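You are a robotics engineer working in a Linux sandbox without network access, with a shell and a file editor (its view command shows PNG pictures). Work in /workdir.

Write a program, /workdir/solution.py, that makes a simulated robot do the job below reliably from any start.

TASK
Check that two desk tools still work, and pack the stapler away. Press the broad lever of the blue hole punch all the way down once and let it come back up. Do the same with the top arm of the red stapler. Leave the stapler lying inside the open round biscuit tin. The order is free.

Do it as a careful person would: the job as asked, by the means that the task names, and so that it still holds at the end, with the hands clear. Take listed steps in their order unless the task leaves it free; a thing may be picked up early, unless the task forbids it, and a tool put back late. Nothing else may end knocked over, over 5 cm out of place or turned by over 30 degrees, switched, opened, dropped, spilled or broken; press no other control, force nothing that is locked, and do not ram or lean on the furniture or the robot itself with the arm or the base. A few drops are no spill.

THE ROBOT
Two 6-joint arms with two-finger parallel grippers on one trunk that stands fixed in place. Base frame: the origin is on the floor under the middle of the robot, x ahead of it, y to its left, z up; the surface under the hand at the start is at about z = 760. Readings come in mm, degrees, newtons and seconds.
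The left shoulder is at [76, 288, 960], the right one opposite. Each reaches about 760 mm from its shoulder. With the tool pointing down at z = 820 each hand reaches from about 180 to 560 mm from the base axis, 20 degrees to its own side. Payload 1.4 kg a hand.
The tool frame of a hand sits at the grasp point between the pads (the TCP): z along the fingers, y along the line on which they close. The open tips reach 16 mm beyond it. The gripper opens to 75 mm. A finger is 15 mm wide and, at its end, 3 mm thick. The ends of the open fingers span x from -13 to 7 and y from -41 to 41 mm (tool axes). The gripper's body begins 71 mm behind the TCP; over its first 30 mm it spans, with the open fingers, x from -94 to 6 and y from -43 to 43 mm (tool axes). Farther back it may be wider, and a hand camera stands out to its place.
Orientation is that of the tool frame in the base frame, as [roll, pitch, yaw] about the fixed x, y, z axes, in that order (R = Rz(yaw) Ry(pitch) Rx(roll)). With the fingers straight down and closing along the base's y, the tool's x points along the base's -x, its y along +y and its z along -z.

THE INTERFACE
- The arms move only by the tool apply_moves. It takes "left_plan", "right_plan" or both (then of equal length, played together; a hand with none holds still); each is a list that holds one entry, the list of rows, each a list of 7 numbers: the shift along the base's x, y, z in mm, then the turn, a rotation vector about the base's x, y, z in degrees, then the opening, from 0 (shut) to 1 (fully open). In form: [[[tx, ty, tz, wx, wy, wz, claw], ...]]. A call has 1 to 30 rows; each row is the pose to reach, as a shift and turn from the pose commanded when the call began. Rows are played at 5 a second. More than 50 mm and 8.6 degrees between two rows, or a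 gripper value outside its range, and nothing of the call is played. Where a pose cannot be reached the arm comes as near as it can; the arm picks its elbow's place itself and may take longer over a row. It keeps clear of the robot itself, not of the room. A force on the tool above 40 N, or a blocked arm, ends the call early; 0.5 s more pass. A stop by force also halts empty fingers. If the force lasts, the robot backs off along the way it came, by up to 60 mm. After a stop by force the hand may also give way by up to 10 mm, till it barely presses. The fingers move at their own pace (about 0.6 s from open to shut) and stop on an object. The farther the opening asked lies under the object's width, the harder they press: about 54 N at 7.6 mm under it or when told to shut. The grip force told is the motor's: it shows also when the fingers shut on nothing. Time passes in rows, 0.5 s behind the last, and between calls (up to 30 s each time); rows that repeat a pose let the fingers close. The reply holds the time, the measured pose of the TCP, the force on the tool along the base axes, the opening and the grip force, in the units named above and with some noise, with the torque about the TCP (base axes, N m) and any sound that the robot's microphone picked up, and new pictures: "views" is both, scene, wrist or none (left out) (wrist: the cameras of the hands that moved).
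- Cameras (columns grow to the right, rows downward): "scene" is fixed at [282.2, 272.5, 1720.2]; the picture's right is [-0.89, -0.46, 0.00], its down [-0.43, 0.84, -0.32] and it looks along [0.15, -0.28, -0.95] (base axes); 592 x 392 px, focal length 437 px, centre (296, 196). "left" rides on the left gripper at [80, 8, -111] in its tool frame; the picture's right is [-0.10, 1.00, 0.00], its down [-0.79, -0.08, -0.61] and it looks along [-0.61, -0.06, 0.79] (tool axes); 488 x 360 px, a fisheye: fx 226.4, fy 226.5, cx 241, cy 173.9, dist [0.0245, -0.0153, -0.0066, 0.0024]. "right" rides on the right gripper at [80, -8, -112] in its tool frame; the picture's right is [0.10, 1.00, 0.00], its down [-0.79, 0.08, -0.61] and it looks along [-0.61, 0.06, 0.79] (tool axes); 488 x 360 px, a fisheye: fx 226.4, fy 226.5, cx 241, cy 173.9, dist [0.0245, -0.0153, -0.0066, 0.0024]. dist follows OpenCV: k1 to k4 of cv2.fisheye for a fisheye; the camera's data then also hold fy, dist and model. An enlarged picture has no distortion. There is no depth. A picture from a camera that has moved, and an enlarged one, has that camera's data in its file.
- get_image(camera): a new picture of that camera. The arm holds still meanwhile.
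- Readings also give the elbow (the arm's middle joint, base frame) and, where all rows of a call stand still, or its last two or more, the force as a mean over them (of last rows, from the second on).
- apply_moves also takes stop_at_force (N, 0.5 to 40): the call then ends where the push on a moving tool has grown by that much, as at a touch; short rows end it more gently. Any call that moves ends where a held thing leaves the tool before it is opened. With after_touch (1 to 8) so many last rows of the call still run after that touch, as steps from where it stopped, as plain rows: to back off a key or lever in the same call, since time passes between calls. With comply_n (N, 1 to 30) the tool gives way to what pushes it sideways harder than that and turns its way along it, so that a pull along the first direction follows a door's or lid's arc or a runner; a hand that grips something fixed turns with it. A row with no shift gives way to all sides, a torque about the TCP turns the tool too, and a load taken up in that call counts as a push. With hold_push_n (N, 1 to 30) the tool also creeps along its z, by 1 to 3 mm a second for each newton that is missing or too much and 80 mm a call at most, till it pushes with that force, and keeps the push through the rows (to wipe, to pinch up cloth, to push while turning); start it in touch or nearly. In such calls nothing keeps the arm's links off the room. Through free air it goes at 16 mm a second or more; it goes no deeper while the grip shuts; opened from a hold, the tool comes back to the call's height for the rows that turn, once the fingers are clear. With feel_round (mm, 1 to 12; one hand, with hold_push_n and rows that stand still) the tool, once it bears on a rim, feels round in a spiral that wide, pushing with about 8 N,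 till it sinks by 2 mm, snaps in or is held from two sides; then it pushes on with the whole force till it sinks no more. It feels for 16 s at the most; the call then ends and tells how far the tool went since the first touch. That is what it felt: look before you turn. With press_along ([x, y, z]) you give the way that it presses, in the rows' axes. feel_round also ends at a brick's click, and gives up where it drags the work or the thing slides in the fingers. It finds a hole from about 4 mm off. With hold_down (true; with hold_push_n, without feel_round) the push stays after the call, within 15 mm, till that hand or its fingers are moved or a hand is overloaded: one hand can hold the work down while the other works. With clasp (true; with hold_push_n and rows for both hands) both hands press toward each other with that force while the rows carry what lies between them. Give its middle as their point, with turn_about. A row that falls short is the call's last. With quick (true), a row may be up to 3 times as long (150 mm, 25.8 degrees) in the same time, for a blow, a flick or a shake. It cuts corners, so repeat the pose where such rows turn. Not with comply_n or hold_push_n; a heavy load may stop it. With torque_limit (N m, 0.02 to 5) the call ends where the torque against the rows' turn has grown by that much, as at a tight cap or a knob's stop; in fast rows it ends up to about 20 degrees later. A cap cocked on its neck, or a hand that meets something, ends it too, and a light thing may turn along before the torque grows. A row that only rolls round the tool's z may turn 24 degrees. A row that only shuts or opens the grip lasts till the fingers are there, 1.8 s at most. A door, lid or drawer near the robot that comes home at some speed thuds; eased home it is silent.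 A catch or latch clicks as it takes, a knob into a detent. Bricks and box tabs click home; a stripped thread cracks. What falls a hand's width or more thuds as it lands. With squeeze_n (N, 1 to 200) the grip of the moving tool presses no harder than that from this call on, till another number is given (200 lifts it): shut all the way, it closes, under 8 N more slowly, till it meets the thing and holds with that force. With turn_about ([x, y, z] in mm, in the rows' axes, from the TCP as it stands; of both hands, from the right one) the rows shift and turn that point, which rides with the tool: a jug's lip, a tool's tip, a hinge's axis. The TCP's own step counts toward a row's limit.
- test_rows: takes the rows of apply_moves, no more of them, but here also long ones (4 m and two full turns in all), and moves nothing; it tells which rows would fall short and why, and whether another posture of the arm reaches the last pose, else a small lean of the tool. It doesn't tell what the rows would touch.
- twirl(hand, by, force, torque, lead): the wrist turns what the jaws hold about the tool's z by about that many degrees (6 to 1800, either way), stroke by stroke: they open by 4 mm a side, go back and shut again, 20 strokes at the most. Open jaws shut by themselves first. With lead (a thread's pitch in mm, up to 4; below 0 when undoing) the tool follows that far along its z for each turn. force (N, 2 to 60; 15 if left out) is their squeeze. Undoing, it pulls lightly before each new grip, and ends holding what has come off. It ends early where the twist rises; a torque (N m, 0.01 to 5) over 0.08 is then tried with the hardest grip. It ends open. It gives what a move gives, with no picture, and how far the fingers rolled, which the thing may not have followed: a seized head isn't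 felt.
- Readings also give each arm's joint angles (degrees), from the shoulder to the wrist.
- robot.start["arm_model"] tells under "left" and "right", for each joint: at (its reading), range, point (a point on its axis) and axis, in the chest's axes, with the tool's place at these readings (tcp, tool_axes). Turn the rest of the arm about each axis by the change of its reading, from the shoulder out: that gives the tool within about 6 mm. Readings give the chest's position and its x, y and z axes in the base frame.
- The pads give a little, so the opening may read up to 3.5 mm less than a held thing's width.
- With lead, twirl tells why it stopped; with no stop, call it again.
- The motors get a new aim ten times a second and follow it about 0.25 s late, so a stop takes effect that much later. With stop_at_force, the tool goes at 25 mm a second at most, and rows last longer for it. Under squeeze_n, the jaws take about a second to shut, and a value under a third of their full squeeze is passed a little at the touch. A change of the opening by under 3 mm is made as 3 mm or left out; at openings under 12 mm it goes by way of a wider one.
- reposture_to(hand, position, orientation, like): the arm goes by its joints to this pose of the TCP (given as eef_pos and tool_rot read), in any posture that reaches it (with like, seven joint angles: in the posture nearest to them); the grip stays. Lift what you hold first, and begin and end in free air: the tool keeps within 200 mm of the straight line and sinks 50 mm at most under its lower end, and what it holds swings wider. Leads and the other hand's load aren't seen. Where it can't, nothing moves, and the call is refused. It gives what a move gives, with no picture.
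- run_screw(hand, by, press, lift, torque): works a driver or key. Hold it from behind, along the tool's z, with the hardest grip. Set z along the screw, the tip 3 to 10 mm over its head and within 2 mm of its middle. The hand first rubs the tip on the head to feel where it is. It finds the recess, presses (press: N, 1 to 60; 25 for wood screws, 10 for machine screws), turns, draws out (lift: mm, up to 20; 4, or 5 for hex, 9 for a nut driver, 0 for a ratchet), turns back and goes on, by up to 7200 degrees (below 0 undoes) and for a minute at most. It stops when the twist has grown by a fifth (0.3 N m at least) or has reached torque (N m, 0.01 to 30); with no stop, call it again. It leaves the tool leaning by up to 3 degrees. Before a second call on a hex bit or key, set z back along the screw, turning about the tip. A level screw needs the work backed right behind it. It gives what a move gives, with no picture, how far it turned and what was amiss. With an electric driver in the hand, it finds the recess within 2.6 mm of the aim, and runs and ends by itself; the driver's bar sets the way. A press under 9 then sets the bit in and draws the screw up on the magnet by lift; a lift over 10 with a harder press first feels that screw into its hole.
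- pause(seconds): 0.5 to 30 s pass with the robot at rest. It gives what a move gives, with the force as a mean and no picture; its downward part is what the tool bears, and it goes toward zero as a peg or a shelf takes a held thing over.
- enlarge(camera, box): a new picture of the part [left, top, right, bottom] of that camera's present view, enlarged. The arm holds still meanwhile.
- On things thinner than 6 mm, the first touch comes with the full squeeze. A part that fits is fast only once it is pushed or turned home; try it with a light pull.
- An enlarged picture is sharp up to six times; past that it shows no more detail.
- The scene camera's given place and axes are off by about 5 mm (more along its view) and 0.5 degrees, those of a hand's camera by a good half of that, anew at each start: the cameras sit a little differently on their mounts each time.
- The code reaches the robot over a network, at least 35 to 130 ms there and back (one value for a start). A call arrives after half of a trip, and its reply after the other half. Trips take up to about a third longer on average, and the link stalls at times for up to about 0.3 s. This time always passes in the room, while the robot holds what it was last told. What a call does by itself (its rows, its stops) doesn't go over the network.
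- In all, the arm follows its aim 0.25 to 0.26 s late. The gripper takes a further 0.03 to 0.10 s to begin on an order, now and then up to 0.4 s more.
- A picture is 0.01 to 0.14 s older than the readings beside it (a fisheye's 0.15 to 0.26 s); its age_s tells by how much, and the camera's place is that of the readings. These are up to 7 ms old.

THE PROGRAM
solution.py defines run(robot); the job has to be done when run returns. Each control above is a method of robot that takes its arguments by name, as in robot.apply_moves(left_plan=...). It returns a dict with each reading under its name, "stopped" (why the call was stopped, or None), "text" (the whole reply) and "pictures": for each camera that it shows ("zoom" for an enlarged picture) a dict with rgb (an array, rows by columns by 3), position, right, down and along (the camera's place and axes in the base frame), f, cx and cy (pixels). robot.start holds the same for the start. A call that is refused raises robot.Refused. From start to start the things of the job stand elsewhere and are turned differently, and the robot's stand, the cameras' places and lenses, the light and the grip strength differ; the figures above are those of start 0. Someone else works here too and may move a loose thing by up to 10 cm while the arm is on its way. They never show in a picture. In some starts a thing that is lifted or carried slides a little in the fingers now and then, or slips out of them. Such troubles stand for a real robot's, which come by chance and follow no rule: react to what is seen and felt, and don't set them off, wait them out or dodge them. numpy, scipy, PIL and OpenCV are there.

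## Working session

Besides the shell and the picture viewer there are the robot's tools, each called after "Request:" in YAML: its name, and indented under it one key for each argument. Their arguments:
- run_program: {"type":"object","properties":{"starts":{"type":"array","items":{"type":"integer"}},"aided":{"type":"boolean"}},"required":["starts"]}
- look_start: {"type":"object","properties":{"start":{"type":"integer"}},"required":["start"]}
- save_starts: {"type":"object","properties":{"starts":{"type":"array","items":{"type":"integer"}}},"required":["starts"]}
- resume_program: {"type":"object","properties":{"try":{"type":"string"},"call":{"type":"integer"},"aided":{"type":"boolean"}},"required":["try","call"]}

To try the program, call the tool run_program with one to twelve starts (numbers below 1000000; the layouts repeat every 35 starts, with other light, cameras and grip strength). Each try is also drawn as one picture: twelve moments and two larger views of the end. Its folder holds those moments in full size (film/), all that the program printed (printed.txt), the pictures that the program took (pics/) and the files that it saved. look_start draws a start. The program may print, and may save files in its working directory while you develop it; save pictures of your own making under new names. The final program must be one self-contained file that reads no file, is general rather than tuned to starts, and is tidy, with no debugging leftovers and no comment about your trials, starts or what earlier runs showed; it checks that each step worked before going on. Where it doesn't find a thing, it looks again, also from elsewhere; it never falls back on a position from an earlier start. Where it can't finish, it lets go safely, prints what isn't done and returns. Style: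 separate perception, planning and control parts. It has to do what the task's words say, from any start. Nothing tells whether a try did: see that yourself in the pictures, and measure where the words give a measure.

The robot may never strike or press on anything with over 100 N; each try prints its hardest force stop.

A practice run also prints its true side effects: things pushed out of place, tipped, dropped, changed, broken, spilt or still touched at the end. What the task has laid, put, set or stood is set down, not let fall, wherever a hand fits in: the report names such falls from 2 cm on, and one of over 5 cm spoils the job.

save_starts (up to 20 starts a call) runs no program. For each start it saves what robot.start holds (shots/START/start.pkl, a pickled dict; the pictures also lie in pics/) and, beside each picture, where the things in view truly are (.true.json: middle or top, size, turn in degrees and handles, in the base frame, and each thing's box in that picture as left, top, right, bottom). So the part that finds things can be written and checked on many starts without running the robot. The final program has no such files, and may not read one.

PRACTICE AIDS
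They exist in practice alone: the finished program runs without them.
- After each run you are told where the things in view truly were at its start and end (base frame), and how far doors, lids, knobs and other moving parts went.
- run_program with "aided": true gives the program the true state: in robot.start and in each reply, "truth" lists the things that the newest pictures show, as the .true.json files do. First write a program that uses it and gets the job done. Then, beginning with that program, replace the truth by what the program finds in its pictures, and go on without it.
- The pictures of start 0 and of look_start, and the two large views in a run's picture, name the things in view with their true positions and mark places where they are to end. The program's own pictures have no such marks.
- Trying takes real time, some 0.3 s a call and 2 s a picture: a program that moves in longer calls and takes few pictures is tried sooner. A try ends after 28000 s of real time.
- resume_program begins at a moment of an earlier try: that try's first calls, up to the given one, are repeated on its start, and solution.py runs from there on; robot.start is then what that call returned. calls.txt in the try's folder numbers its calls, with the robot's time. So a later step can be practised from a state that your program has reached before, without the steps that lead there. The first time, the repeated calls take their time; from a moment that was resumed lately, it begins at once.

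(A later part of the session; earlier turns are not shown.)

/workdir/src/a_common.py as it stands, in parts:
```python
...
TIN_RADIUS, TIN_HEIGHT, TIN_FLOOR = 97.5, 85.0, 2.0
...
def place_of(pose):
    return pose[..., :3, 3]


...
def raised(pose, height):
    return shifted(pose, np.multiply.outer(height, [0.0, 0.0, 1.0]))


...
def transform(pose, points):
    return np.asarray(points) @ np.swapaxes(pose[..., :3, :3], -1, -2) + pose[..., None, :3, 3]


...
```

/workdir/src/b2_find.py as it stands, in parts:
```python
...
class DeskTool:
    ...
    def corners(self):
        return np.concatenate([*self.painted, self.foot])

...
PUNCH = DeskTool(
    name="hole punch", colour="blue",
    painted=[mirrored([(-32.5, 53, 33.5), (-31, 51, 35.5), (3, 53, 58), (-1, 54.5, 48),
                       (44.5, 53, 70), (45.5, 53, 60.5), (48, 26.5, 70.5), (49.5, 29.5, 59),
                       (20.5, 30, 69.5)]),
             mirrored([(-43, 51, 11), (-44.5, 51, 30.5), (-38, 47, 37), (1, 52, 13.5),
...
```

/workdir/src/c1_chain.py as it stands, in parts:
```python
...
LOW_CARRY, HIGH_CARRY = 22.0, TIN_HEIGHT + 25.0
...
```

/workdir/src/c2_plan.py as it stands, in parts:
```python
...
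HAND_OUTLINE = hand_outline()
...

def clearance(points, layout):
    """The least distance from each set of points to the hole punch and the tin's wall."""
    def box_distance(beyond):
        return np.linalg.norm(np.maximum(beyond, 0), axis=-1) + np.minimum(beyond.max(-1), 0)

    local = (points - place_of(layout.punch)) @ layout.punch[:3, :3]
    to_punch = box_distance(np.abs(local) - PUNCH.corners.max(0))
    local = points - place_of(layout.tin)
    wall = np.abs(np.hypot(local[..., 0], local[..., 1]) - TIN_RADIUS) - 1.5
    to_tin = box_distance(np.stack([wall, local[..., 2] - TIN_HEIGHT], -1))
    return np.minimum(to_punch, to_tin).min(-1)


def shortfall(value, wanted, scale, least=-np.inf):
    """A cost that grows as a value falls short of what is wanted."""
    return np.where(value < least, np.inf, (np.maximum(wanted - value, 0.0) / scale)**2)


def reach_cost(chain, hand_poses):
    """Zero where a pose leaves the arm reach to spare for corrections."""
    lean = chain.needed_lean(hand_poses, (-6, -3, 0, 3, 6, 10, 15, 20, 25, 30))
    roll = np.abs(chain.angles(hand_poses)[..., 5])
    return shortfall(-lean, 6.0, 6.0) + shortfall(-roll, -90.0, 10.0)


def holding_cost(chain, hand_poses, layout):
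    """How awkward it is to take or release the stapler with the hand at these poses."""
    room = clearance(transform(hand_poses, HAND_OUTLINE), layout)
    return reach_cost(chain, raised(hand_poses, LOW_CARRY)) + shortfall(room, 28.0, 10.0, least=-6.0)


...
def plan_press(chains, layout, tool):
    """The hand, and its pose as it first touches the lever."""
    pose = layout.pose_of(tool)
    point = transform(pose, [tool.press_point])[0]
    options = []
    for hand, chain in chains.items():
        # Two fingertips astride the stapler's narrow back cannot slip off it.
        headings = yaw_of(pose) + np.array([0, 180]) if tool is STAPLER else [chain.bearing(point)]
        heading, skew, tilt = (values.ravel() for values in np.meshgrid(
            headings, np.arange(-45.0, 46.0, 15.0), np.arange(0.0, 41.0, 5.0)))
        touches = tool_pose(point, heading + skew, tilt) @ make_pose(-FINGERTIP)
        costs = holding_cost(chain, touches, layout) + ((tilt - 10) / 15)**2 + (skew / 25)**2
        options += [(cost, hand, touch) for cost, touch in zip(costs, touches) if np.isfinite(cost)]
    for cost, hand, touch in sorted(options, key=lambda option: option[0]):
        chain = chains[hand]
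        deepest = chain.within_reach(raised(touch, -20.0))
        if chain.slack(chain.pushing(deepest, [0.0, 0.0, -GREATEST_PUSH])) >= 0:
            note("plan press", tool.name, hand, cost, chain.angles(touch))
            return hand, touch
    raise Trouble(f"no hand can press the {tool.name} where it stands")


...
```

```bash
cd /workdir && cat src/d1_arm.py src/d2_job.py dev/tap.py dev/wrap.py dev/note.py dev/build.sh
```

```text
# =============================================================================
# Control
# =============================================================================

ROWS_PER_SECOND = 5
ROWS_PER_CALL = 22
TRAVEL_Z = TABLE_Z + 170.0
FAST, STEADY, GENTLE = 210.0, 110.0, 50.0  # mm/s


class Stopped(Trouble):
    """A move ended early."""


class Arm:
    """Moves one arm, and keeps its last command and readings."""

    def __init__(self, robot, hand):
        self.robot, self.hand = robot, hand
        self.chain = Chain(robot.start["arm_model"][hand], np.array(robot.start["chest position"]))
        self.reply = robot.start
        self.aim = self.pose
        self.aimed_opening = min(self.opening, FULL_OPENING)
        self.lead = np.zeros(3)  # by how much the aim has to lead the soft joints
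        self.offset, self.twist = np.zeros(3), np.zeros(3)  # of the readings against the layout

    @property
    def pose(self):
        rotation = euler("xyz", *self.reply[f"{self.hand}_tool_rot"])
        return make_pose(self.reply[f"{self.hand}_eef_pos"], rotation)

    @property
    def opening(self):
        return self.reply[f"{self.hand}_opening"]

    @property
    def upward_force(self):
        return self.reply[f"{self.hand}_force"][2]

    def play(self, poses, openings=None, **options):
        """Command one row for each pose."""
        if openings is None:
            openings = np.full(len(poses), self.aimed_opening)
        for first in range(0, len(poses), ROWS_PER_CALL):
            part = slice(first, first + ROWS_PER_CALL)
            rows = np.column_stack([place_of(poses[part]) - place_of(self.aim),
                                    turn_between(self.aim, poses[part]),
                                    openings[part] / FULL_OPENING])
            self.reply = self.robot.apply_moves(**{f"{self.hand}_plan": [rows.tolist()]}, **options)
            self.aim, self.aimed_opening = poses[part][-1], openings[part][-1]
            if self.reply["stopped"] or "out of reach" in self.reply["text"]:
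                self.aim = self.pose
                raise Stopped(f"the {self.hand} arm stopped: {self.reply['stopped'] or 'out of reach'}")

    def follow(self, way, speed):
        """Go along closely spaced poses, starting and ending softly."""
        way = np.concatenate([[self.aim], way])
        turns = turn_between(way[:-1], way[1:])
        shifts = np.diff(place_of(way), axis=0)
        lengths = np.maximum(np.linalg.norm(shifts, axis=1) * ROWS_PER_SECOND / speed,
                             np.linalg.norm(turns, axis=1) / min(8.0, speed / 15.0)) + 1e-6
        marks = np.concatenate([[0.0], np.cumsum(lengths)])
        paces = np.array([0.4, *[1.0] * int(marks[-1]), 0.5, 0.15])
        stations = np.interp(np.cumsum(paces) / paces.sum() * marks[-1], marks, np.arange(len(way)))
        index = np.minimum(stations.astype(int), len(way) - 2)
        share = (stations - index)[:, None]
        self.play(turned(shifted(way[index], share * shifts[index]), share * turns[index]))

    def line_to(self, pose, speed=STEADY):
        self.follow(self.chain.within_reach(between(self.aim, pose)[1:]), speed)

    def travel_to(self, pose, speed=FAST):
        """Go up, over everything on the table, and down to a pose."""
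        ends = [self.chain.within_reach(between(end, raised(end, max(0.0, TRAVEL_Z - end[2, 3]))))
                for end in (self.aim, pose)]
        across = self.chain.joint_way(ends[0][-1], ends[1][-1])
        self.follow(np.concatenate([ends[0], across, ends[1][::-1]]), speed)

    def settle_at(self, pose, speed=STEADY):
        """Go straight to a pose and make up for sag and friction. Returns the last miss."""
        for _ in range(3):
            self.line_to(shifted(pose, self.lead), speed)
            miss = place_of(pose) - place_of(self.pose)
            note("  miss", miss, self.lead)
            if (np.abs(miss) < [2.0, 2.0, 3.5]).all():
                break
            self.lead = np.clip(self.lead + 0.9 * miss, [-12, -12, -14], [12, 12, 25])
        return miss

    def align(self, sighting):
        """Take over what the hand's camera has shown about the errors of the readings."""
        self.offset = sighting.shift
        self.twist = euler("Z", -self.chain.bearing(place_of(self.pose))) @ sighting.turn

    def corrected(self, pose):
        """What the arm reads when its hand is truly at a pose in the layout."""
        twist = euler("Z", self.chain.bearing(place_of(pose))) @ self.twist
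        return turned(shifted(pose, self.offset), twist)

    def view(self):
        self.reply = self.robot.pause(seconds=0.5)
        return View(self.robot.get_image(camera=self.hand)["pictures"][self.hand])

    def set_opening(self, opening, rows=4, **options):
        self.play(np.array([self.aim] * rows), np.full(rows, float(opening)), **options)

    def park(self):
        """Fold the arm to its own side, out of the scene camera's view of the work."""
        rest = self.chain.pose([np.sign(self.chain.base[1]) * 40.0, 0.0, 92.0, 70.0, 0.0, 0.0])
        if distance(self.aim, rest) > 30.0:
            self.travel_to(rest)


def push_lever(arm, tool, pose, touch):
    """Push harder step by step until the lever stops yielding, then let it up.

    Returns whether it was felt to go its whole way.
    """
    arc = transform(pose @ tool.lever_motion(np.linspace(0.0, 1.0, 9)), [tool.press_point])[:, 0]
    arc -= arc[0]
    stroke = -arc[-1, 2]

    def push(force, depth):
        shift = [np.interp(depth, -arc[:, 2], arc[:, 0]), np.interp(depth, -arc[:, 2], arc[:, 1]), -depth]
        held = arm.chain.within_reach(shifted(touch, shift + arm.lead))
        aim = arm.chain.pushing(held, [0.0, 0.0, -force])
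        arm.follow(arm.chain.joint_way(arm.aim, aim), GENTLE)
        return touch[2, 3] - arm.pose[2, 3]

    depths = [push(2.0, 0.0)]
    for force in np.linspace(6.0, GREATEST_PUSH, 7):
        depths.append(push(force, min(depths[-1], stroke + 10.0)))
        note("  push", force, depths[0], depths[-1], np.array(arm.reply[arm.hand + "_force"]), (place_of(arm.pose) - place_of(touch))[:2], turn_between(touch, arm.pose), TRUTH(tool))
        if depths[-1] > stroke + 18.0:
            break
    arm.view()
    push(3.0, 0.0)
    return True


class Job:
    """Carries out the task, checking each step and repeating those that fail."""

    def __init__(self, robot):
        self.robot = robot
        self.arms = {hand: Arm(robot, hand) for hand in HANDS}
        self.chains = {hand: arm.chain for hand, arm in self.arms.items()}
        self.layout = None

    # Looking

    def scene_view(self):
        return View(self.robot.get_image(camera="scene")["pictures"]["scene"])

    def close_up(self, scene, tool):
        """Locate a tool in an enlarged part of the scene picture."""
        patch = colour_patch(scene, tool)
        if patch is None:
            return None
        middle = np.argwhere(patch).mean(0)[::-1]
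        half = 110.0 * scene.focal / np.linalg.norm(scene.at_height(middle, 45.0) - scene.origin)
        box = np.concatenate([np.maximum(middle - half, 0), np.minimum(middle + half, scene.size)])
        reply = self.robot.enlarge(camera="scene", box=box.astype(int).tolist())
        return locate_tool(View(reply["pictures"]["zoom"]), tool)

    def survey(self):
        for arm in self.arms.values():
            arm.park()
        scene = self.scene_view()
        found = [self.close_up(scene, PUNCH), self.close_up(scene, STAPLER), locate_tin(scene)]
        if any(pose is None for pose in found):
            raise Trouble("not everything is in sight")
        note("survey", [np.r_[p[:2, 3], yaw_of(p), p[2, 2]] for p in found])
        self.layout = Layout(*found, map_table(scene, *found))

    def approach(self, arm, tool, target, height):
        """Bring the open hand to `height` above a target on a tool, guided by its camera."""
        if arm.aimed_opening < CLEAR_OPENING:
            arm.set_opening(CLEAR_OPENING)
        arm.travel_to(raised(target, height + 15.0))
        for _ in range(2):
            sighting = sight_tool(arm.view(), tool, self.layout.pose_of(tool), arm.pose)
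            if sighting is None or np.linalg.norm(sighting.shift) > 40.0:
                raise Trouble(f"the {tool.name} is not where it was")
            arm.align(sighting)
            arm.settle_at(raised(arm.corrected(target), height))

    # Pressing

    def press(self, tool):
        hand, touch = plan_press(self.chains, self.layout, tool)
        arm = self.arms[hand]
        self.approach(arm, tool, touch, 25.0)
        touch = arm.corrected(touch)
        arm.set_opening(PRESS_OPENING)
        arm.settle_at(raised(touch, 10.0), GENTLE)
        push_lever(arm, tool, self.layout.pose_of(tool), touch)
        arm.line_to(raised(touch, 45.0))
        arm.set_opening(CLEAR_OPENING)
        sight_tool(arm.view(), tool, self.layout.pose_of(tool), arm.pose)

    # Packing

    def take(self, arm, transfer):
        target = self.layout.stapler @ transfer.grip
        self.approach(arm, STAPLER, target, 55.0)
        miss = arm.settle_at(arm.corrected(target), GENTLE)
        if miss[2] < -12.0:
            raise Trouble("the fingers came down on something")
        arm.set_opening(44.0, rows=2)
        arm.set_opening(0.0)
        note("closed", arm.opening, place_of(arm.pose) - place_of(arm.corrected(target)), turn_between(arm.corrected(target), arm.pose))
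        if not 25.0 < arm.opening < 45.0:
            raise Trouble("the fingers missed the stapler")

    def hold_at(self, arm, pose, grip, speed=STEADY):
        return arm.settle_at(arm.corrected(carrying_poses(arm.chain, pose, grip)), speed)

    def carry(self, arm, transfer):
        way = plan_carry(arm.chain, self.layout, self.layout.stapler, transfer)
        self.hold_at(arm, raised(self.layout.stapler, LOW_CARRY), transfer.grip, GENTLE)
        sight_grip(arm.view(), transfer.grip, arm.pose)
        self.hold_at(arm, way[0], transfer.grip)
        hands = arm.corrected(carrying_poses(arm.chain, way, transfer.grip))
        arm.follow(arm.chain.within_reach(shifted(hands, arm.lead)), STEADY)
        self.hold_at(arm, way[-1], transfer.grip)
        view = arm.view()
        note("held", TRUTH(None))
        grip = sight_grip(view, transfer.grip, arm.pose)
        if transfer.into_tin:
            sighting = sight_tin(view, self.layout.tin, arm.pose)
            if sighting is None:
                raise Trouble("the tin is not where it was")
            arm.offset[:2] = sighting.shift[:2]
            self.hold_at(arm, way[-1], transfer.grip)

    def set_down(self, arm, transfer):
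        rest = arm.corrected(transfer.goal @ transfer.grip)
        arm.settle_at(raised(rest, 14.0), 70.0)
        free_lag = arm.pose[2, 3] - arm.aim[2, 3]
        for depth in np.arange(6.0, 40.0, 6.0):
            arm.line_to(shifted(raised(rest, -depth), arm.lead), GENTLE)
            lag = arm.pose[2, 3] - arm.aim[2, 3] - free_lag
            note("  lower", depth, lag, arm.pose[2, 3] - rest[2, 3], arm.upward_force, TRUTH(None))
            if lag > 12.0:
                break
        arm.set_opening(44.0, rows=3)
        arm.set_opening(58.0, rows=2)
        arm.line_to(shifted(raised(rest, 70.0), arm.lead), 70.0)

    def pack(self):
        for _ in range(3):
            transfer = plan_transfer(self.chains, self.layout)
            arm = self.arms[transfer.hand]
            self.take(arm, transfer)
            self.carry(arm, transfer)
            self.set_down(arm, transfer)
            self.survey()
            if lies_in_tin(self.layout.stapler, self.layout.tin):
                return


def run(robot):
    job = Job(robot)
    job.survey()
    job.press(PUNCH)
    job.press(STAPLER)
    job.pack()
import pickle, time
LOG=[]
class Tap:
    """Development only: records every call."""
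    def __init__(s,robot):
        s._r=robot; s.start=robot.start; s.Refused=robot.Refused; s.last=dict(robot.start); s.tag=''; s.T={}
        s._note('start',{},robot.start)
    def _note(s,name,k,o):
        for t in o.get('truth') or []: s.T[t['name']]=t
        s.last={**s.last,'pictures':{},**o}; s.last.pop('arm_model',None)
        LOG.append(dict(name=name,args=k,tag=s.tag,o=s.last,T=dict(s.T)))
        extra=[l for l in o['text'].split('\n') if name=='apply_moves' and not l.startswith(('t:','left_','right_','chest','left joints','right joints'))]
        if extra or o.get('stopped'): note('   [call %d t=%s]'%(len(LOG)-1,o.get('t')),o.get('stopped'),extra)
    def __getattr__(s,name):
        f=getattr(s._r,name)
        def g(**k):
            o=f(**k); s._note(name,k,o); return o
        return g
    def save(s): pickle.dump(LOG,open('log.pkl','wb'))

_run=run
def TRUTH(tool):
    T=_tap.T
    if not T: return ''
    if tool is None: t=T['stapler']; return (t['centre'],t['yaw'],t['tilt'],t['foot_top_z'])
    return T['stapler arm' if tool is STAPLER else 'hole punch lever']['now']
def run(robot):
    global _tap
    import traceback
    _tap=Tap(robot)
    try: _run(_tap)
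    except Exception: print(traceback.format_exc()[-500:])
    finally:
        _tap.save(); open('notes.txt','w').write('\n'.join(NOTES)+'\n')
NOTES=[]
def note(*a):
    def f(x):
        if isinstance(x,np.ndarray): return np.array2string(x,precision=1,suppress_small=True,max_line_width=200)
        if isinstance(x,(float,np.floating)): return '%.2f'%x
        if isinstance(x,(list,tuple)): return '['+' '.join(f(y) for y in x)+']'
        return str(x)
    NOTES.append(('%3d '%(len(LOG)-1) if 'LOG' in globals() else '')+' '.join(f(x) for x in a))
cd /workdir; cat src/a_common.py dev/note.py src/b1_view.py src/b2_find.py src/c1_chain.py src/c2_plan.py src/d1_arm.py src/d2_job.py dev/tap.py dev/wrap.py $1 > solution.py; python3 -c "import solution"
```

```bash
cd /workdir && python3 - <<'E'
import re
s=open('src/c2_plan.py').read()
s=s.replace('''def clearance(points, layout):
    """The least distance from each set of points to the hole punch and the tin's wall."""
    def box_distance(beyond):
        return np.linalg.norm(np.maximum(beyond, 0), axis=-1) + np.minimum(beyond.max(-1), 0)

    local = (points - place_of(layout.punch)) @ layout.punch[:3, :3]
    to_punch = box_distance(np.abs(local) - PUNCH.corners.max(0))
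    local = points - place_of(layout.tin)
    wall = np.abs(np.hypot(local[..., 0], local[..., 1]) - TIN_RADIUS) - 1.5
    to_tin = box_distance(np.stack([wall, local[..., 2] - TIN_HEIGHT], -1))
    return np.minimum(to_punch, to_tin).min(-1)
''','''def box_distance(beyond):
    return np.linalg.norm(np.maximum(beyond, 0), axis=-1) + np.minimum(beyond.max(-1), 0)


def tin_clearance(points, layout):
    """The least distance from each set of points to the tin's wall."""
    local = points - place_of(layout.tin)
    wall = np.abs(np.hypot(local[..., 0], local[..., 1]) - TIN_RADIUS) - 1.5
    return box_distance(np.stack([wall, local[..., 2] - TIN_HEIGHT], -1)).min(-1)


def clearance(points, layout):
    """The least distance from each set of points to the hole punch or the tin's wall."""
    local = (points - place_of(layout.punch)) @ layout.punch[:3, :3]
    to_punch = box_distance(np.abs(local) - PUNCH.corners.max(0)).min(-1)
    return np.minimum(to_punch, tin_clearance(points, layout))
''')
s=s.replace('''        costs = holding_cost(chain, touches, layout) + ((tilt - 10) / 15)**2 + (skew / 25)**2
''','''        room = tin_clearance(transform(touches, HAND_OUTLINE), layout)
        costs = (reach_cost(chain, raised(touches, LOW_CARRY)) + shortfall(room, 40.0, 10.0, least=0.0)
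                 + ((tilt - 10) / 15)**2 + (skew / 25)**2)
''')
open('src/c2_plan.py','w').write(s)
E
sh dev/build.sh
```

```text
(no output)
```

Request:
run_program:
  starts: [0,1,2]
  aided: true

```text
start 0: the program ran to its end; ended at 51 s after 37 calls; force stops 0; side effects: none; picture: runs/006_start0/film.png
truly, at the start (base frame, mm): hole punch lever middle [530.0, 0.0, 818.0], turned to -0.0 degrees (shut 0.0, open 16.0); stapler arm middle [505.0, -152.0, 801.0], turned to -0.0 degrees (shut 0.0, open 9.0); stapler middle [506.0, -151.0, 776.0], turned -153.0 degrees; biscuit tin middle [499.0, 232.0, 802.0], turned 10.0 degrees; hole punch middle [540.0, 0.0, 779.0], turned -90.0 degrees; grey board middle [745.0, -155.0, 761.0], turned -4.0 degrees; ruler middle [730.0, -560.0, 761.0], turned -88.0 degrees
truly, at the end (base frame, mm): hole punch lever middle [530.0, 0.0, 818.0], turned to -0.0 degrees (shut 0.0, open 16.0); stapler arm middle [552.0, -185.0, 801.0], turned to -0.0 degrees (shut 0.0, open 9.0); stapler middle [553.0, -184.0, 776.0], turned -138.0 degrees; biscuit tin middle [499.0, 232.0, 802.0], turned 10.0 degrees; hole punch middle [540.0, 0.0, 779.0], turned -90.0 degrees; grey board middle [745.0, -155.0, 761.0], turned -4.0 degrees; eraser middle [730.0, 10.0, 766.0], turned -65.0 degrees; pencil middle [785.0, 25.0, 764.0], turned -96.0 degrees; bone folder middle [754.0, 202.0, 763.0], turned -78.0 degrees; iron weight middle [878.0, -288.0, 799.0], turned -90.0 degrees
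truly, parts that move: hole punch lever turns from 0 (shut) to 16 (open) degrees: -0 at the start, -0 to 16 on the way, -0 at the end; stapler arm turns from 0 (shut) to 9 (open) degrees: -0 at the start, -0 to -0 on the way, -0 at the end
Traceback (most recent call last):
  File "solution.py", line 1145, in run
    try: _run(_tap)
         ~~~~^^^^^^
  File "solution.py", line 1113, in run
    job.press(STAPLER)
    ~~~~~~~~~^^^^^^^^^
  File "solution.py", line 1039, in press
    self.approach(arm, tool, touch, 25.0)
    ~~~~~~~~~~~~~^^^^^^^^^^^^^^^^^^^^^^^^
  File "solution.py", line 1030, in approach
    raise Trouble(f"the {tool.name} is not where it was")
<run_path>.Trouble: the stapler is not where it was

start 1: the program ran to its end; ended at 129 s after 92 calls; force stops 0; side effects: none; picture: runs/006_start1/film.png
truly, at the start (base frame, mm): hole punch lever middle [430.0, -50.0, 818.0], turned to -0.0 degrees (shut 0.0, open 16.0); stapler arm middle [375.0, -278.0, 801.0], turned to -0.0 degrees (shut 0.0, open 9.0); stapler middle [376.0, -279.0, 776.0], turned 121.0 degrees; biscuit tin middle [396.0, 162.0, 802.0], turned 50.0 degrees; lid middle [420.0, 430.0, 777.0], turned -90.0 degrees; hole punch middle [440.0, -50.0, 779.0], turned -90.0 degrees; glue pot middle [655.0, 335.0, 783.0], turned -90.0 degrees; grey board middle [645.0, -205.0, 761.0], turned -4.0 degrees; bone folder middle [654.0, 152.0, 763.0], turned -78.0 degrees; sponge middle [665.0, 480.0, 775.0]; eraser middle [630.0, -40.0, 766.0], turned -65.0 degrees; foil sheet middle [774.0, 315.0, 761.0], its own corners [[726.0, 390.0, 761.0], [723.0, 241.0, 760.0], [823.0, 239.0, 760.0], [825.0, 389.0, 761.0]], 100% lying open; iron weight middle [778.0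, -338.0, 799.0], turned -90.0 degrees; ruler middle [630.0, -610.0, 761.0], turned -88.0 degrees; pencil middle [685.0, -25.0, 764.0], turned -96.0 degrees; cotton rag middle [646.0, 624.0, 770.0], its own corners [[684.0, 668.0, 761.0], [737.0, 605.0, 761.0], [581.0, 543.0, 761.0], [607.0, 651.0, 765.0]], 64% lying open
truly, at the end (base frame, mm): hole punch lever middle [430.0, -50.0, 818.0], turned to -0.0 degrees (shut 0.0, open 16.0); stapler arm middle [394.0, 161.0, 805.0], turned to -0.0 degrees (shut 0.0, open 9.0); stapler middle [394.0, 162.0, 780.0], turned -130.0 degrees; biscuit tin middle [396.0, 162.0, 802.0], turned 49.0 degrees; lid middle [420.0, 430.0, 777.0], turned -90.0 degrees; ruler middle [630.0, -610.0, 761.0], turned -88.0 degrees; cotton rag middle [646.0, 624.0, 770.0], its own corners [[684.0, 668.0, 761.0], [737.0, 605.0, 761.0], [581.0, 543.0, 761.0], [607.0, 651.0, 765.0]], 64% lying open; glue pot middle [655.0, 335.0, 783.0], turned -90.0 degrees
truly, parts that move: hole punch lever turns from 0 (shut) to 16 (open) degrees: -0 at the start, -0 to 16 on the way, -0 at the end; stapler arm turns from 0 (shut) to 9 (open) degrees: -0 at the start, -0 to 9 on the way, -0 at the end

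start 2: the program ran to its end; ended at 47 s after 32 calls; force stops 0; side effects: none; picture: runs/006_start2/film.png
truly, at the start (base frame, mm): hole punch lever middle [430.0, 0.0, 818.0], turned to -0.0 degrees (shut 0.0, open 16.0); stapler arm middle [444.0, -128.0, 801.0], turned to -0.0 degrees (shut 0.0, open 9.0); stapler middle [443.0, -128.0, 776.0], turned -8.0 degrees; biscuit tin middle [405.0, 223.0, 802.0], turned -63.0 degrees; grey board middle [645.0, -155.0, 761.0], turned -4.0 degrees; hole punch middle [440.0, 0.0, 779.0], turned -90.0 degrees; ruler middle [630.0, -560.0, 761.0], turned -88.0 degrees; iron weight middle [778.0, -288.0, 799.0], turned -90.0 degrees; eraser middle [630.0, 10.0, 766.0], turned -65.0 degrees
truly, at the end (base frame, mm): hole punch lever middle [430.0, 0.0, 818.0], turned to -0.0 degrees (shut 0.0, open 16.0); stapler arm middle [444.0, -128.0, 801.0], turned to -0.0 degrees (shut 0.0, open 9.0); stapler middle [443.0, -128.0, 776.0], turned -8.0 degrees; biscuit tin middle [405.0, 223.0, 802.0], turned -63.0 degrees; hole punch middle [440.0, 0.0, 779.0], turned -90.0 degrees; eraser middle [630.0, 10.0, 766.0], turned -65.0 degrees; grey board middle [645.0, -155.0, 761.0], turned -4.0 degrees; pencil middle [685.0, 25.0, 764.0], turned -96.0 degrees; bone folder middle [654.0, 202.0, 763.0], turned -78.0 degrees; iron weight middle [778.0, -288.0, 799.0], turned -90.0 degrees
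truly, parts that move: hole punch lever turns from 0 (shut) to 16 (open) degrees: -0 at the start, -0 to 16 on the way, -0 at the end; stapler arm turns from 0 (shut) to 9 (open) degrees: -0 at the start, -0 to -0 on the way, -0 at the end
[1][::-1]]), speed)
    ~~~~~~~~~~~^^^^^^^^^^^^^^^^^^^^^^^^^^^^^^^^^^^^^^^^^^^^^^^^^^^^^^^^^
  File "solution.py", line 913, in follow
    self.play(turned(shifted(way[index], share * shifts[index]), share * turns[index]))
    ~~~~~~~~~^^^^^^^^^^^^^^^^^^^^^^^^^^^^^^^^^^^^^^^^^^^^^^^^^^^^^^^^^^^^^^^^^^^^^^^^^^
  File "solution.py", line 899, in play
    raise Stopped(f"the {self.hand} arm stopped: {self.reply['stopped'] or 'out of reach'}")
<run_path>.Stopped: the right arm stopped: out of reach
```

```bash
cd /workdir && for s in 0 1 2; do echo == $s; cut -c1-220 runs/006_start$s/notes.txt; done
```

```text
== 0
  4 locate hole punch [3.19 0.38 2.40 2.93]
  5 locate stapler [0.79 1.37 2.32 2.10 2.17 2.42]
  5 tin? [493.9 227.6 759. ] 0.79
  5 knob 0.49 0
  5 tin? [496.8 465.3 742.2] 0.45
  5 knob 0.84 73
  5 survey [[535.4  -7.5 180.    1. ] [ 501.  -158.1   27.2    1. ] [493.6 227.6   0.    1. ]]
  5 plan press hole punch left 0.69 [-34.9  57.3  36.4  66.3   0.    0. ]
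  8 sight hole punch [ 5.7 10.6  4.6] [ 2.   0.7 -2.4] 0.39
  9   miss [ 1.   2.4 -5. ] [0. 0. 0.]
 10   miss [ 0.7 -1.1  3.2] [ 0.9  2.2 -4.5]
 12 sight hole punch [ 7.1 12.3  5. ] [ 1.8  0.7 -2.4] 0.48
 13   miss [ 0.1 -0.8  2.2] [ 0.9  2.2 -4.5]
 15   miss [-0.4 -0.8  2.5] [ 0.9  2.2 -4.5]
 17   push 6.00 1.52 3.92 [ 1.9 -1.5  6.3] [-3.2  1.9] [ 0.   0.9 -0. ] 2.90
 18   push 10.50 1.52 12.82 [-1.5  2.2  8.9] [-7.3  1.6] [-0.2  1.3 -0.2] 9.00
 19   push 15.00 1.52 20.12 [ 3.2 -2.4 16.1] [-9.8  2. ] [-0.2  1.3 -0.2] 14.10
 20    [call 20 t=27.5] None [heard: thud]
 20   push 19.50 1.52 23.62 [ 1.  -0.2 20.5] [-11.9   1.2] [-0.2  1.2 -0.2] 16.00
 21   push 24.00 1.52 26.62 [ 1.  -1.5 25.5] [-13.7   2.9] [-0.1  1.2 -0.3] 16.00
 22   push 28.50 1.52 32.02 [-0.7 -0.9 29.4] [-15.3   4.4] [ 0.5  1.8 -0.2] 16.00
 23   push 33.00 1.52 33.22 [-6.3  3.1 34.1] [-16.7   4.7] [ 0.6  2.  -0.2] 16.00
 30 sight hole punch [ 5.5 11.   5.4] [ 1.6  0.4 -2.6] 0.41
 30 plan press stapler right 0.36 [18.6 55.4 42.4 67.4 -2.2 -8.2]
 33 sight stapler [ 9.3 14.7  2.8] [ 1.5 -0.6 -0.4] 0.26
 34   miss [-1.2  3.2 -3.2] [0. 0. 0.]
 35   miss [-0.6 -0.7 -3.4] [-1.1  2.9 -2.9]
 37 sight stapler [ 53.6 -15.    0.7] [ 0.8  2.1 13.9] 0.82
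== 1
  4 locate hole punch [3.02 0.37 2.66 2.16]
  5 locate stapler [0.89 0.26 2.20 2.74 2.37 2.21]
  5 tin? [392.3 164.9 752.8] 0.79
  5 knob 0.64 0
  5 tin? [404.8 402.4 725.6] 0.52
  5 knob 0.94 63
  5 survey [[435.  -47.5 179.9   1. ] [ 370.8 -273.9  -58.8    1. ] [390.8 162.5   0.    1. ]]
  5 plan press hole punch right 0.00 [36.5 38.6 68.9 62.5  0.   0. ]
  8 sight hole punch [10.1 -8.4  1.6] [ 0.5  2.6 -2.7] 0.31
  9   miss [ 1.3  1.  -2.6] [0. 0. 0.]
 11 sight hole punch [ 9.9 -7.8  2.6] [ 0.5  2.9 -2.8] 0.40
 12   miss [ 1.1  1.2 -1.8] [0. 0. 0.]
 14   miss [-1.9 -1.  -6.3] [0. 0. 0.]
 15   miss [-0.   0.2  0.1] [-1.7 -0.9 -5.6]
 17   push 6.00 0.84 3.34 [0.2 0.3 7.1] [-3.4 -1.3] [-0.1  0.   0.1] 2.40
 18   push 10.50 0.84 9.64 [0.1 0.3 9.5] [-6.1 -1.4] [-0.2  0.6  0.2] 7.20
 19   push 15.00 0.84 17.04 [ 2.8  3.  14.6] [-8.4 -1.9] [-0.2  0.7  0.2] 12.80
 20    [call 20 t=26.8] None [heard: thud]
 20   push 19.50 0.84 21.64 [ 2.4  1.4 21.6] [-10.1  -1.9] [-0.4  0.1  0.1] 16.00
 21   push 24.00 0.84 22.64 [-2.1 -1.4 24.9] [-10.1  -2.4] [-0.5 -0.2  0.1] 16.00
 22   push 28.50 0.84 27.34 [ 0.9  1.8 29.3] [-12.8  -4.2] [-1.1  0.4  0. ] 16.00
 23   push 33.00 0.84 28.64 [-0.9  0.3 35. ] [-12.9  -4.9] [-1.4  0.3  0.1] 16.00
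 30 sight hole punch [ 9.4 -7.2  2.9] [ 0.3  2.6 -2.9] 0.34
 30 plan press stapler right 0.00 [-4.2 21.8 98.8 53.6  8.1 54.2]
 33 sight stapler [ 4.  -6.1  0.9] [ 0.7  0.1 -2.8] 0.23
 34   miss [ 0.5 -0.7  0.5] [-1.7 -0.9 -5.6]
 36 sight stapler [ 5.8 -7.2 -0.4] [ 0.9  0.4 -2.9] 0.21
 37   miss [ 2.5 -0.2  4.6] [-1.7 -0.9 -5.6]
 38   miss [0.3 0.3 1.2] [ 0.5 -1.1 -1.5]
 40   miss [-2.8  1.  -2.9] [ 0.5 -1.1 -1.5]
 41   miss [0.1 0.6 1. ] [-2.  -0.1 -4.1]
 43   push 6.00 -1.17 0.33 [0.7 0.4 5.9] [-1.9 -1.3] [-0.2 -0.3  0.1] 0.80
 44   push 10.50 -1.17 5.13 [-3.1 -1.1  9.4] [-1.5 -0.9] [-0.5 -0.1  0.1] 3.10
 45   push 15.00 -1.17 11.43 [ 2.3 -0.1 13.5] [-0.8 -3.4] [-0.7 -0.1 -0.2] 6.70
 46    [call 46 t=62.1] None [heard: thud]
 46   push 19.50 -1.17 16.13 [-0.1 -0.2 18.8] [-0.7 -4.6] [-0.8 -0.  -0.3] 9.00
 47   push 24.00 -1.17 17.33 [-1.   0.6 26. ] [-1.9 -4.7] [-0.5  0.3 -0.3] 9.00
 48   push 28.50 -1.17 21.03 [-0.8  1.1 29.4] [-4.7 -4.5] [-0.1  1.2 -0.3] 9.00
 49   push 33.00 -1.17 21.53 [-1.9 -0.7 35.3] [-4.9 -4.1] [-0.1  1.  -0.2] 9.00
 56 sight stapler [ 5.7 -6.2  0.1] [ 0.7  0.6 -2.8] 0.25
 56 options [[6.66 left True] [7.33 left False] [9.99 left False] [1.40 right True] [5.35 right False] [3.40 right False]]
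 56 plan right [ 0.  0. 34.] [ 26.8   0.  -50.3] [390.8 162.5 762. ] 50.00 True
 59 sight stapler [  8.6 -11.3  -0.1] [ 1.2  1.2 -2.3] 0.33
 60   miss [ 1.  -0.4  1. ] [-2.  -0.1 -4.1]
 62 sight stapler [  8.8 -10.6  -0.8] [ 0.4  1.5 -2.7] 0.27
 63   miss [ 3.4 -0.6  3.5] [-2.  -0.1 -4.1]
 64   miss [ 0.5 -0.3  1.4] [ 1.  -0.7 -0.9]
 65   miss [-2.9 -1.1 -3.9] [ 1.  -0.7 -0.9]
 66   miss [-0.1  0.2  1. ] [-1.6 -1.6 -4.5]
 68 closed 34.60 [ 0.5 -0.  -1. ] [ 0.3 -0.4  0.2]
 69   miss [ 9.6  0.9 13.8] [-1.6 -1.6 -4.5]
 70   miss [0.9 0.4 1.4] [ 7.  -0.8  7.9]
 72 grip [ 0.4 -1.2 -1.2] [ 0.6  1.  -0.1] 0.61
 73   miss [-0.4  0.2  2.5] [ 7.  -0.8  7.9]
 75   miss [-5.2  6.7 -1.2] [ 7.  -0.8  7.9]
 76   miss [0.1 0.3 0.8] [2.4 5.2 6.8]
 78 held [[398.00 155.00 885.00] -130.00 2 [867.00 903.00]]
 78 grip [-1.7 -0.5 -1.7] [-0.2 -0.4  0.1] 0.86
 78 sight tin [ 5.8 -3.   1.8] [-0.4  1.6 -0. ] 0.69 [0.37 0.14 0.58 0.12 0.47 0.58]
 79   miss [1.2 1.6 7.5] [2.4 5.2 6.8]
 80   miss [-1.4 -1.6 -5.2] [ 3.5  6.7 13.5]
 81   miss [0.3 0.3 1. ] [2.2 5.2 8.8]
 82   miss [ 1.8  1.3 -1.5] [2.2 5.2 8.8]
 83   lower 6.00 9.60 5.14 2.80 [[394.00 162.00 781.00] -130.00 2 [764.00 798.00]]
 84   lower 12.00 14.20 3.74 2.80 [[394.00 162.00 781.00] -130.00 2 [764.00 797.00]]
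 91 locate hole punch [2.78 0.37 2.66 2.17]
 92 locate stapler [0.48 0.68 2.09 2.93 3.05 2.21]
 92 tin? [404.7 402.1 726. ] 0.50
 92 knob 0.94 64
 92 tin? [392.5 165.1 753.3] 0.85
 92 knob 0.55 71
 92 survey [[435.  -47.6 179.9   1. ] [390.9 164.   50.4   1. ] [391.1 162.9   0.    1. ]]
== 2
  4 locate hole punch [3.12 0.31 2.50 2.11]
  5 locate stapler [0.58 1.38 2.17 2.36 2.50 2.12]
  5 tin? [403.3 218.8 769.6] 0.97
  5 knob 0.56 0
  5 survey [[438.5  -3.  179.7   1. ] [ 440.7 -129.6  171.9    1. ] [404.  219.2   0.    1. ]]
  5 plan press hole punch left 0.00 [-41.3  46.7  54.8  68.5  -0.   -0. ]
  8 sight hole punch [-0.8 -4.9  4.3] [-4.1  1.  -1. ] 0.45
  9   miss [-0.1  0.1  2.4] [0. 0. 0.]
 11 sight hole punch [ 0.3 -4.9  5.9] [-4.1  1.1 -1.2] 0.52
 12   miss [ 0.8 -0.2  4.1] [0. 0. 0.]
 13   miss [ 0.2 -0.7  1.5] [ 0.7 -0.2  3.7]
 15   miss [-1.2  0.7 -6. ] [ 0.7 -0.2  3.7]
 16   miss [ 0.3 -0.8  2. ] [-0.4  0.5 -1.7]
 18   push 6.00 -0.60 3.00 [ 4.1 -4.1  5.5] [-3.   1.6] [ 0.3  0.5 -0. ] 3.10
 19   push 10.50 -0.60 9.20 [-0.9  0.8  8.3] [-5.3  1.8] [ 0.4  0.9 -0.2] 6.90
 20   push 15.00 -0.60 17.30 [ 2.9 -2.3 13.3] [-8.3  1.6] [ 0.5  1.1 -0.3] 12.40
 21    [call 21 t=29.9] None [heard: thud]
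 21   push 19.50 -0.60 23.10 [ 2.  -1.8 17.9] [-10.    1.6] [ 0.5  0.5 -0.4] 16.00
 22   push 24.00 -0.60 25.90 [ 0.4 -2.1 23.9] [-11.8   2.9] [ 1.1  0.4 -0.5] 16.00
 23   push 28.50 -0.60 29.20 [-1.7 -1.4 27.5] [-12.8   3.7] [ 1.5  0.5 -0.5] 16.00
 24   push 33.00 -0.60 32.10 [-0.8 -0.9 31.3] [-13.6   3.9] [ 1.8  0.6 -0.6] 16.00
 31 sight hole punch [-0.4 -4.7  5.5] [-4.4  0.9 -1.1] 0.48
 31 plan press stapler right 0.00 [26.7 30.3 85.8 55.7  5.7 34.3]
 32    [call 32 t=47.3] None [right hand out of reach, approached as far as the arm can: row 11 (row 11: the arm would meet the other arm; short by 7.0 mm and 1.0 degrees)]
```

View /workdir/runs/006_start1/film.png

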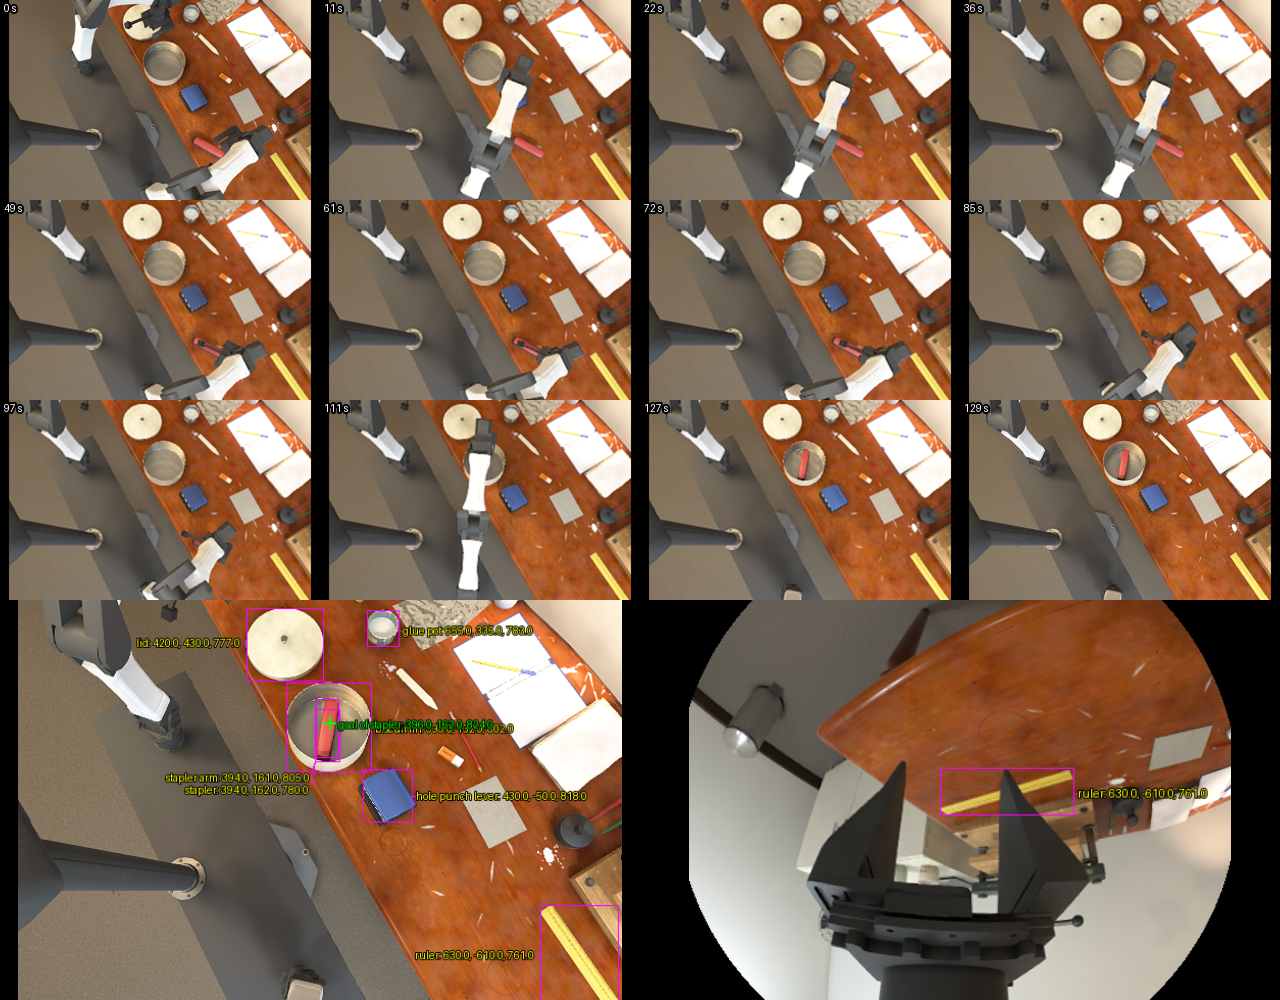

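```bash
cd /workdir && cat dev/e4.py && python3 - <<'E'
import pickle
L=pickle.load(open('runs/006_start1/log.pkl','rb'))
print(L[20]['o']['text']); print([k for k in L[20]['o']])
print(L[68]['o']['text'])
E
ls runs/006_start1/pics; cat dev/mont.py
```

```text
def run(robot):
    r=Tap(robot)
    try:
        A={h:Arm(r,h) for h in HANDS}
        for a in A.values(): a.park()
        r.tag='scene'; sc=r.get_image(camera='scene')['pictures']['scene']
        for n,half in(('stapler',110),('hole punch',110),('biscuit tin',150)):
            d=np.array(r.T[n]['centre'])-sc['position']; z=d@sc['along']; u=sc['cx']+sc['f']*d@sc['right']/z; v=sc['cy']+sc['f']*d@sc['down']/z; h=half*sc['f']/z
            r.tag=n; r.enlarge(camera='scene',box=[max(0,int(u-h)),max(0,int(v-h)),min(592,int(u+h)),min(392,int(v+h))])
        a=A['right']
        def shot(a,P,tag):
            if a.chain.needed_lean(P)>25: return
            r.tag='move'; a.travel_to(P); a.set_opening(75,1); r.tag=tag; r.get_image(camera=a.hand)
            print(tag,(place_of(a.pose)-place_of(a.aim)).round(1),turn_between(a.aim,a.pose).round(1),r.T[tag]['centre'],r.T[tag]['yaw'],r.last['t'])
        for dh,tilt,back in((0,10,0),(70,20,30),(-50,10,20)):
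            H=np.array(r.T['hole punch lever']['handles'][0]); b=a.chain.bearing(H)+dh
            shot(a,tool_pose(H+[-back*np.cos(np.radians(b)),-back*np.sin(np.radians(b)),60],b,tilt),'hole punch')
        for dh,tilt,z in((0,0,75),(0,30,75),(90,20,85),(45,10,90),(135,10,90),(90,-10,85)):
            S=np.array(r.T['stapler']['centre']); b=a.chain.bearing(S); h=b+wrapped(2*(r.T['stapler']['yaw']+dh-b))/2
            shot(a,tool_pose(S+[0,0,z],h,tilt),'stapler')
        a.park(); a=A['left']
        for dh,tilt,z in((0,10,110),(-40,15,130)):
            S=np.array(r.T['biscuit tin']['centre']); b=a.chain.bearing(S)
            shot(a,tool_pose(S+[0,0,z],b+dh,tilt),'biscuit tin')
        a.park()
    finally:
        r.save()
t: 26.8
left_eef_pos: [293.4, 496.2, 970.8]
left_tool_rot: [179.9, 17.5, -140.2]
left_force: [3.6, 1.2, 1.4]
left_wrist_torque: [0.0, 0.07, 0.03]
left_opening: 74.9
left_grip_force: 0.1
left_joint angles: [-40.0, 0.5, 0.0, 105.7, 56.3, 90.1, -0.1]
left_elbow: [77.1, 314.2, 1224.0]
right_eef_pos: [400.4, -57.5, 827.1]
right_tool_rot: [178.3, 7.5, -146.5]
right_force: [2.4, 1.4, 21.6]
right_wrist_torque: [-0.12, -0.13, 0.03]
right_opening: 13.3
right_grip_force: 0.1
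right_joint angles: [34.7, 41.1, 0.0, 83.0, 48.4, 88.4, 1.2]
right_elbow: [219.0, -190.0, 1158.9]
right joints allow a turn about the tool's z of: [120.0, -120.0]
chest position: [-0.2, -0.0, 960.1]
chest axes: [[1.0, 0.0, 0.0003], [0.0, 1.0, -0.0001], [-0.0003, 0.0001, 1.0]]
heard: thud
['stopped', 'text', 't', 'left_eef_pos', 'left_tool_rot', 'left_force', 'left_wrist_torque', 'left_opening', 'left_grip_force', 'left_joint angles', 'left_elbow', 'right_eef_pos', 'right_tool_rot', 'right_force', 'right_wrist_torque', 'right_opening', 'right_grip_force', 'right_joint angles', 'right_elbow', 'chest position', 'chest axes', 'truth', 'pictures', "left joints allow a turn about the tool's z of", "right joints allow a turn about the tool's z of", 'taken', '4.22 times; it has an f, cx and cy of its own', 'left_mean force', 'right_mean force', 'heard']
t: 92.6
left_eef_pos: [292.3, 495.9, 970.5]
left_tool_rot: [179.9, 17.5, -140.1]
left_force: [1.7, 0.9, 1.4]
left_mean force: [1.19, 0.49, 0.38]
left_wrist_torque: [0.01, 0.06, 0.03]
left_opening: 74.9
left_grip_force: 0.1
left_joint angles: [-40.1, 0.3, 0.0, 106.0, 56.2, 90.0, -0.2]
left_elbow: [75.9, 314.0, 1224.1]
right_eef_pos: [380.1, -284.6, 792.2]
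right_tool_rot: [-179.3, 26.9, 119.0]
right_force: [0.2, 0.2, 2.3]
right_mean force: [0.28, 0.17, 1.98]
right_wrist_torque: [0.03, 0.13, 0.01]
right_opening: 34.6
right_grip_force: 53.7
right_joint angles: [9.0, 20.7, 0.0, 126.5, 23.7, 115.4, 68.1]
right_elbow: [172.1, -282.0, 1206.9]
right joints allow a turn about the tool's z of: [40.0, -200.0]
chest position: [0.1, -0.0, 960.1]
chest axes: [[1.0, 0.0, 0.0], [0.0, 1.0, 0.0], [0.0, 0.0, 1.0]]
000_left.json
000_left.png
000_right.json
000_right.png
000_scene.json
000_scene.png
003_scene.json
003_scene.png
004_zoom.json
004_zoom.png
005_zoom.json
005_zoom.png
009_right.json
009_right.png
012_right.json
012_right.png
029_right.json
029_right.png
035_right.json
035_right.png
039_right.json
039_right.png
042_right.json
042_right.png
061_right.json
061_right.png
067_right.json
067_right.png
071_right.json
071_right.png
074_right.json
074_right.png
087_right.json
087_right.png
094_right.json
094_right.png
109_scene.json
109_scene.png
110_zoom.json
110_zoom.png
111_zoom.json
111_zoom.png
import sys, cv2, numpy as np
def mont(files, cols, out, scale=1.0):
    ims=[cv2.imread(f) if isinstance(f,str) else f for f in files]
    h=max(i.shape[0] for i in ims); w=max(i.shape[1] for i in ims)
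    rows=(len(ims)+cols-1)//cols
    M=np.zeros((rows*h,cols*w,3),np.uint8)
    for k,i in enumerate(ims):
        M[k//cols*h:k//cols*h+i.shape[0],k%cols*w:k%cols*w+i.shape[1]]=i
    if scale!=1: M=cv2.resize(M,None,fx=scale,fy=scale,interpolation=cv2.INTER_AREA if scale<1 else cv2.INTER_CUBIC)
    cv2.imwrite(out,M)
if __name__=='__main__':
    mont(sys.argv[4:],int(sys.argv[2]),sys.argv[1],float(sys.argv[3]))
```

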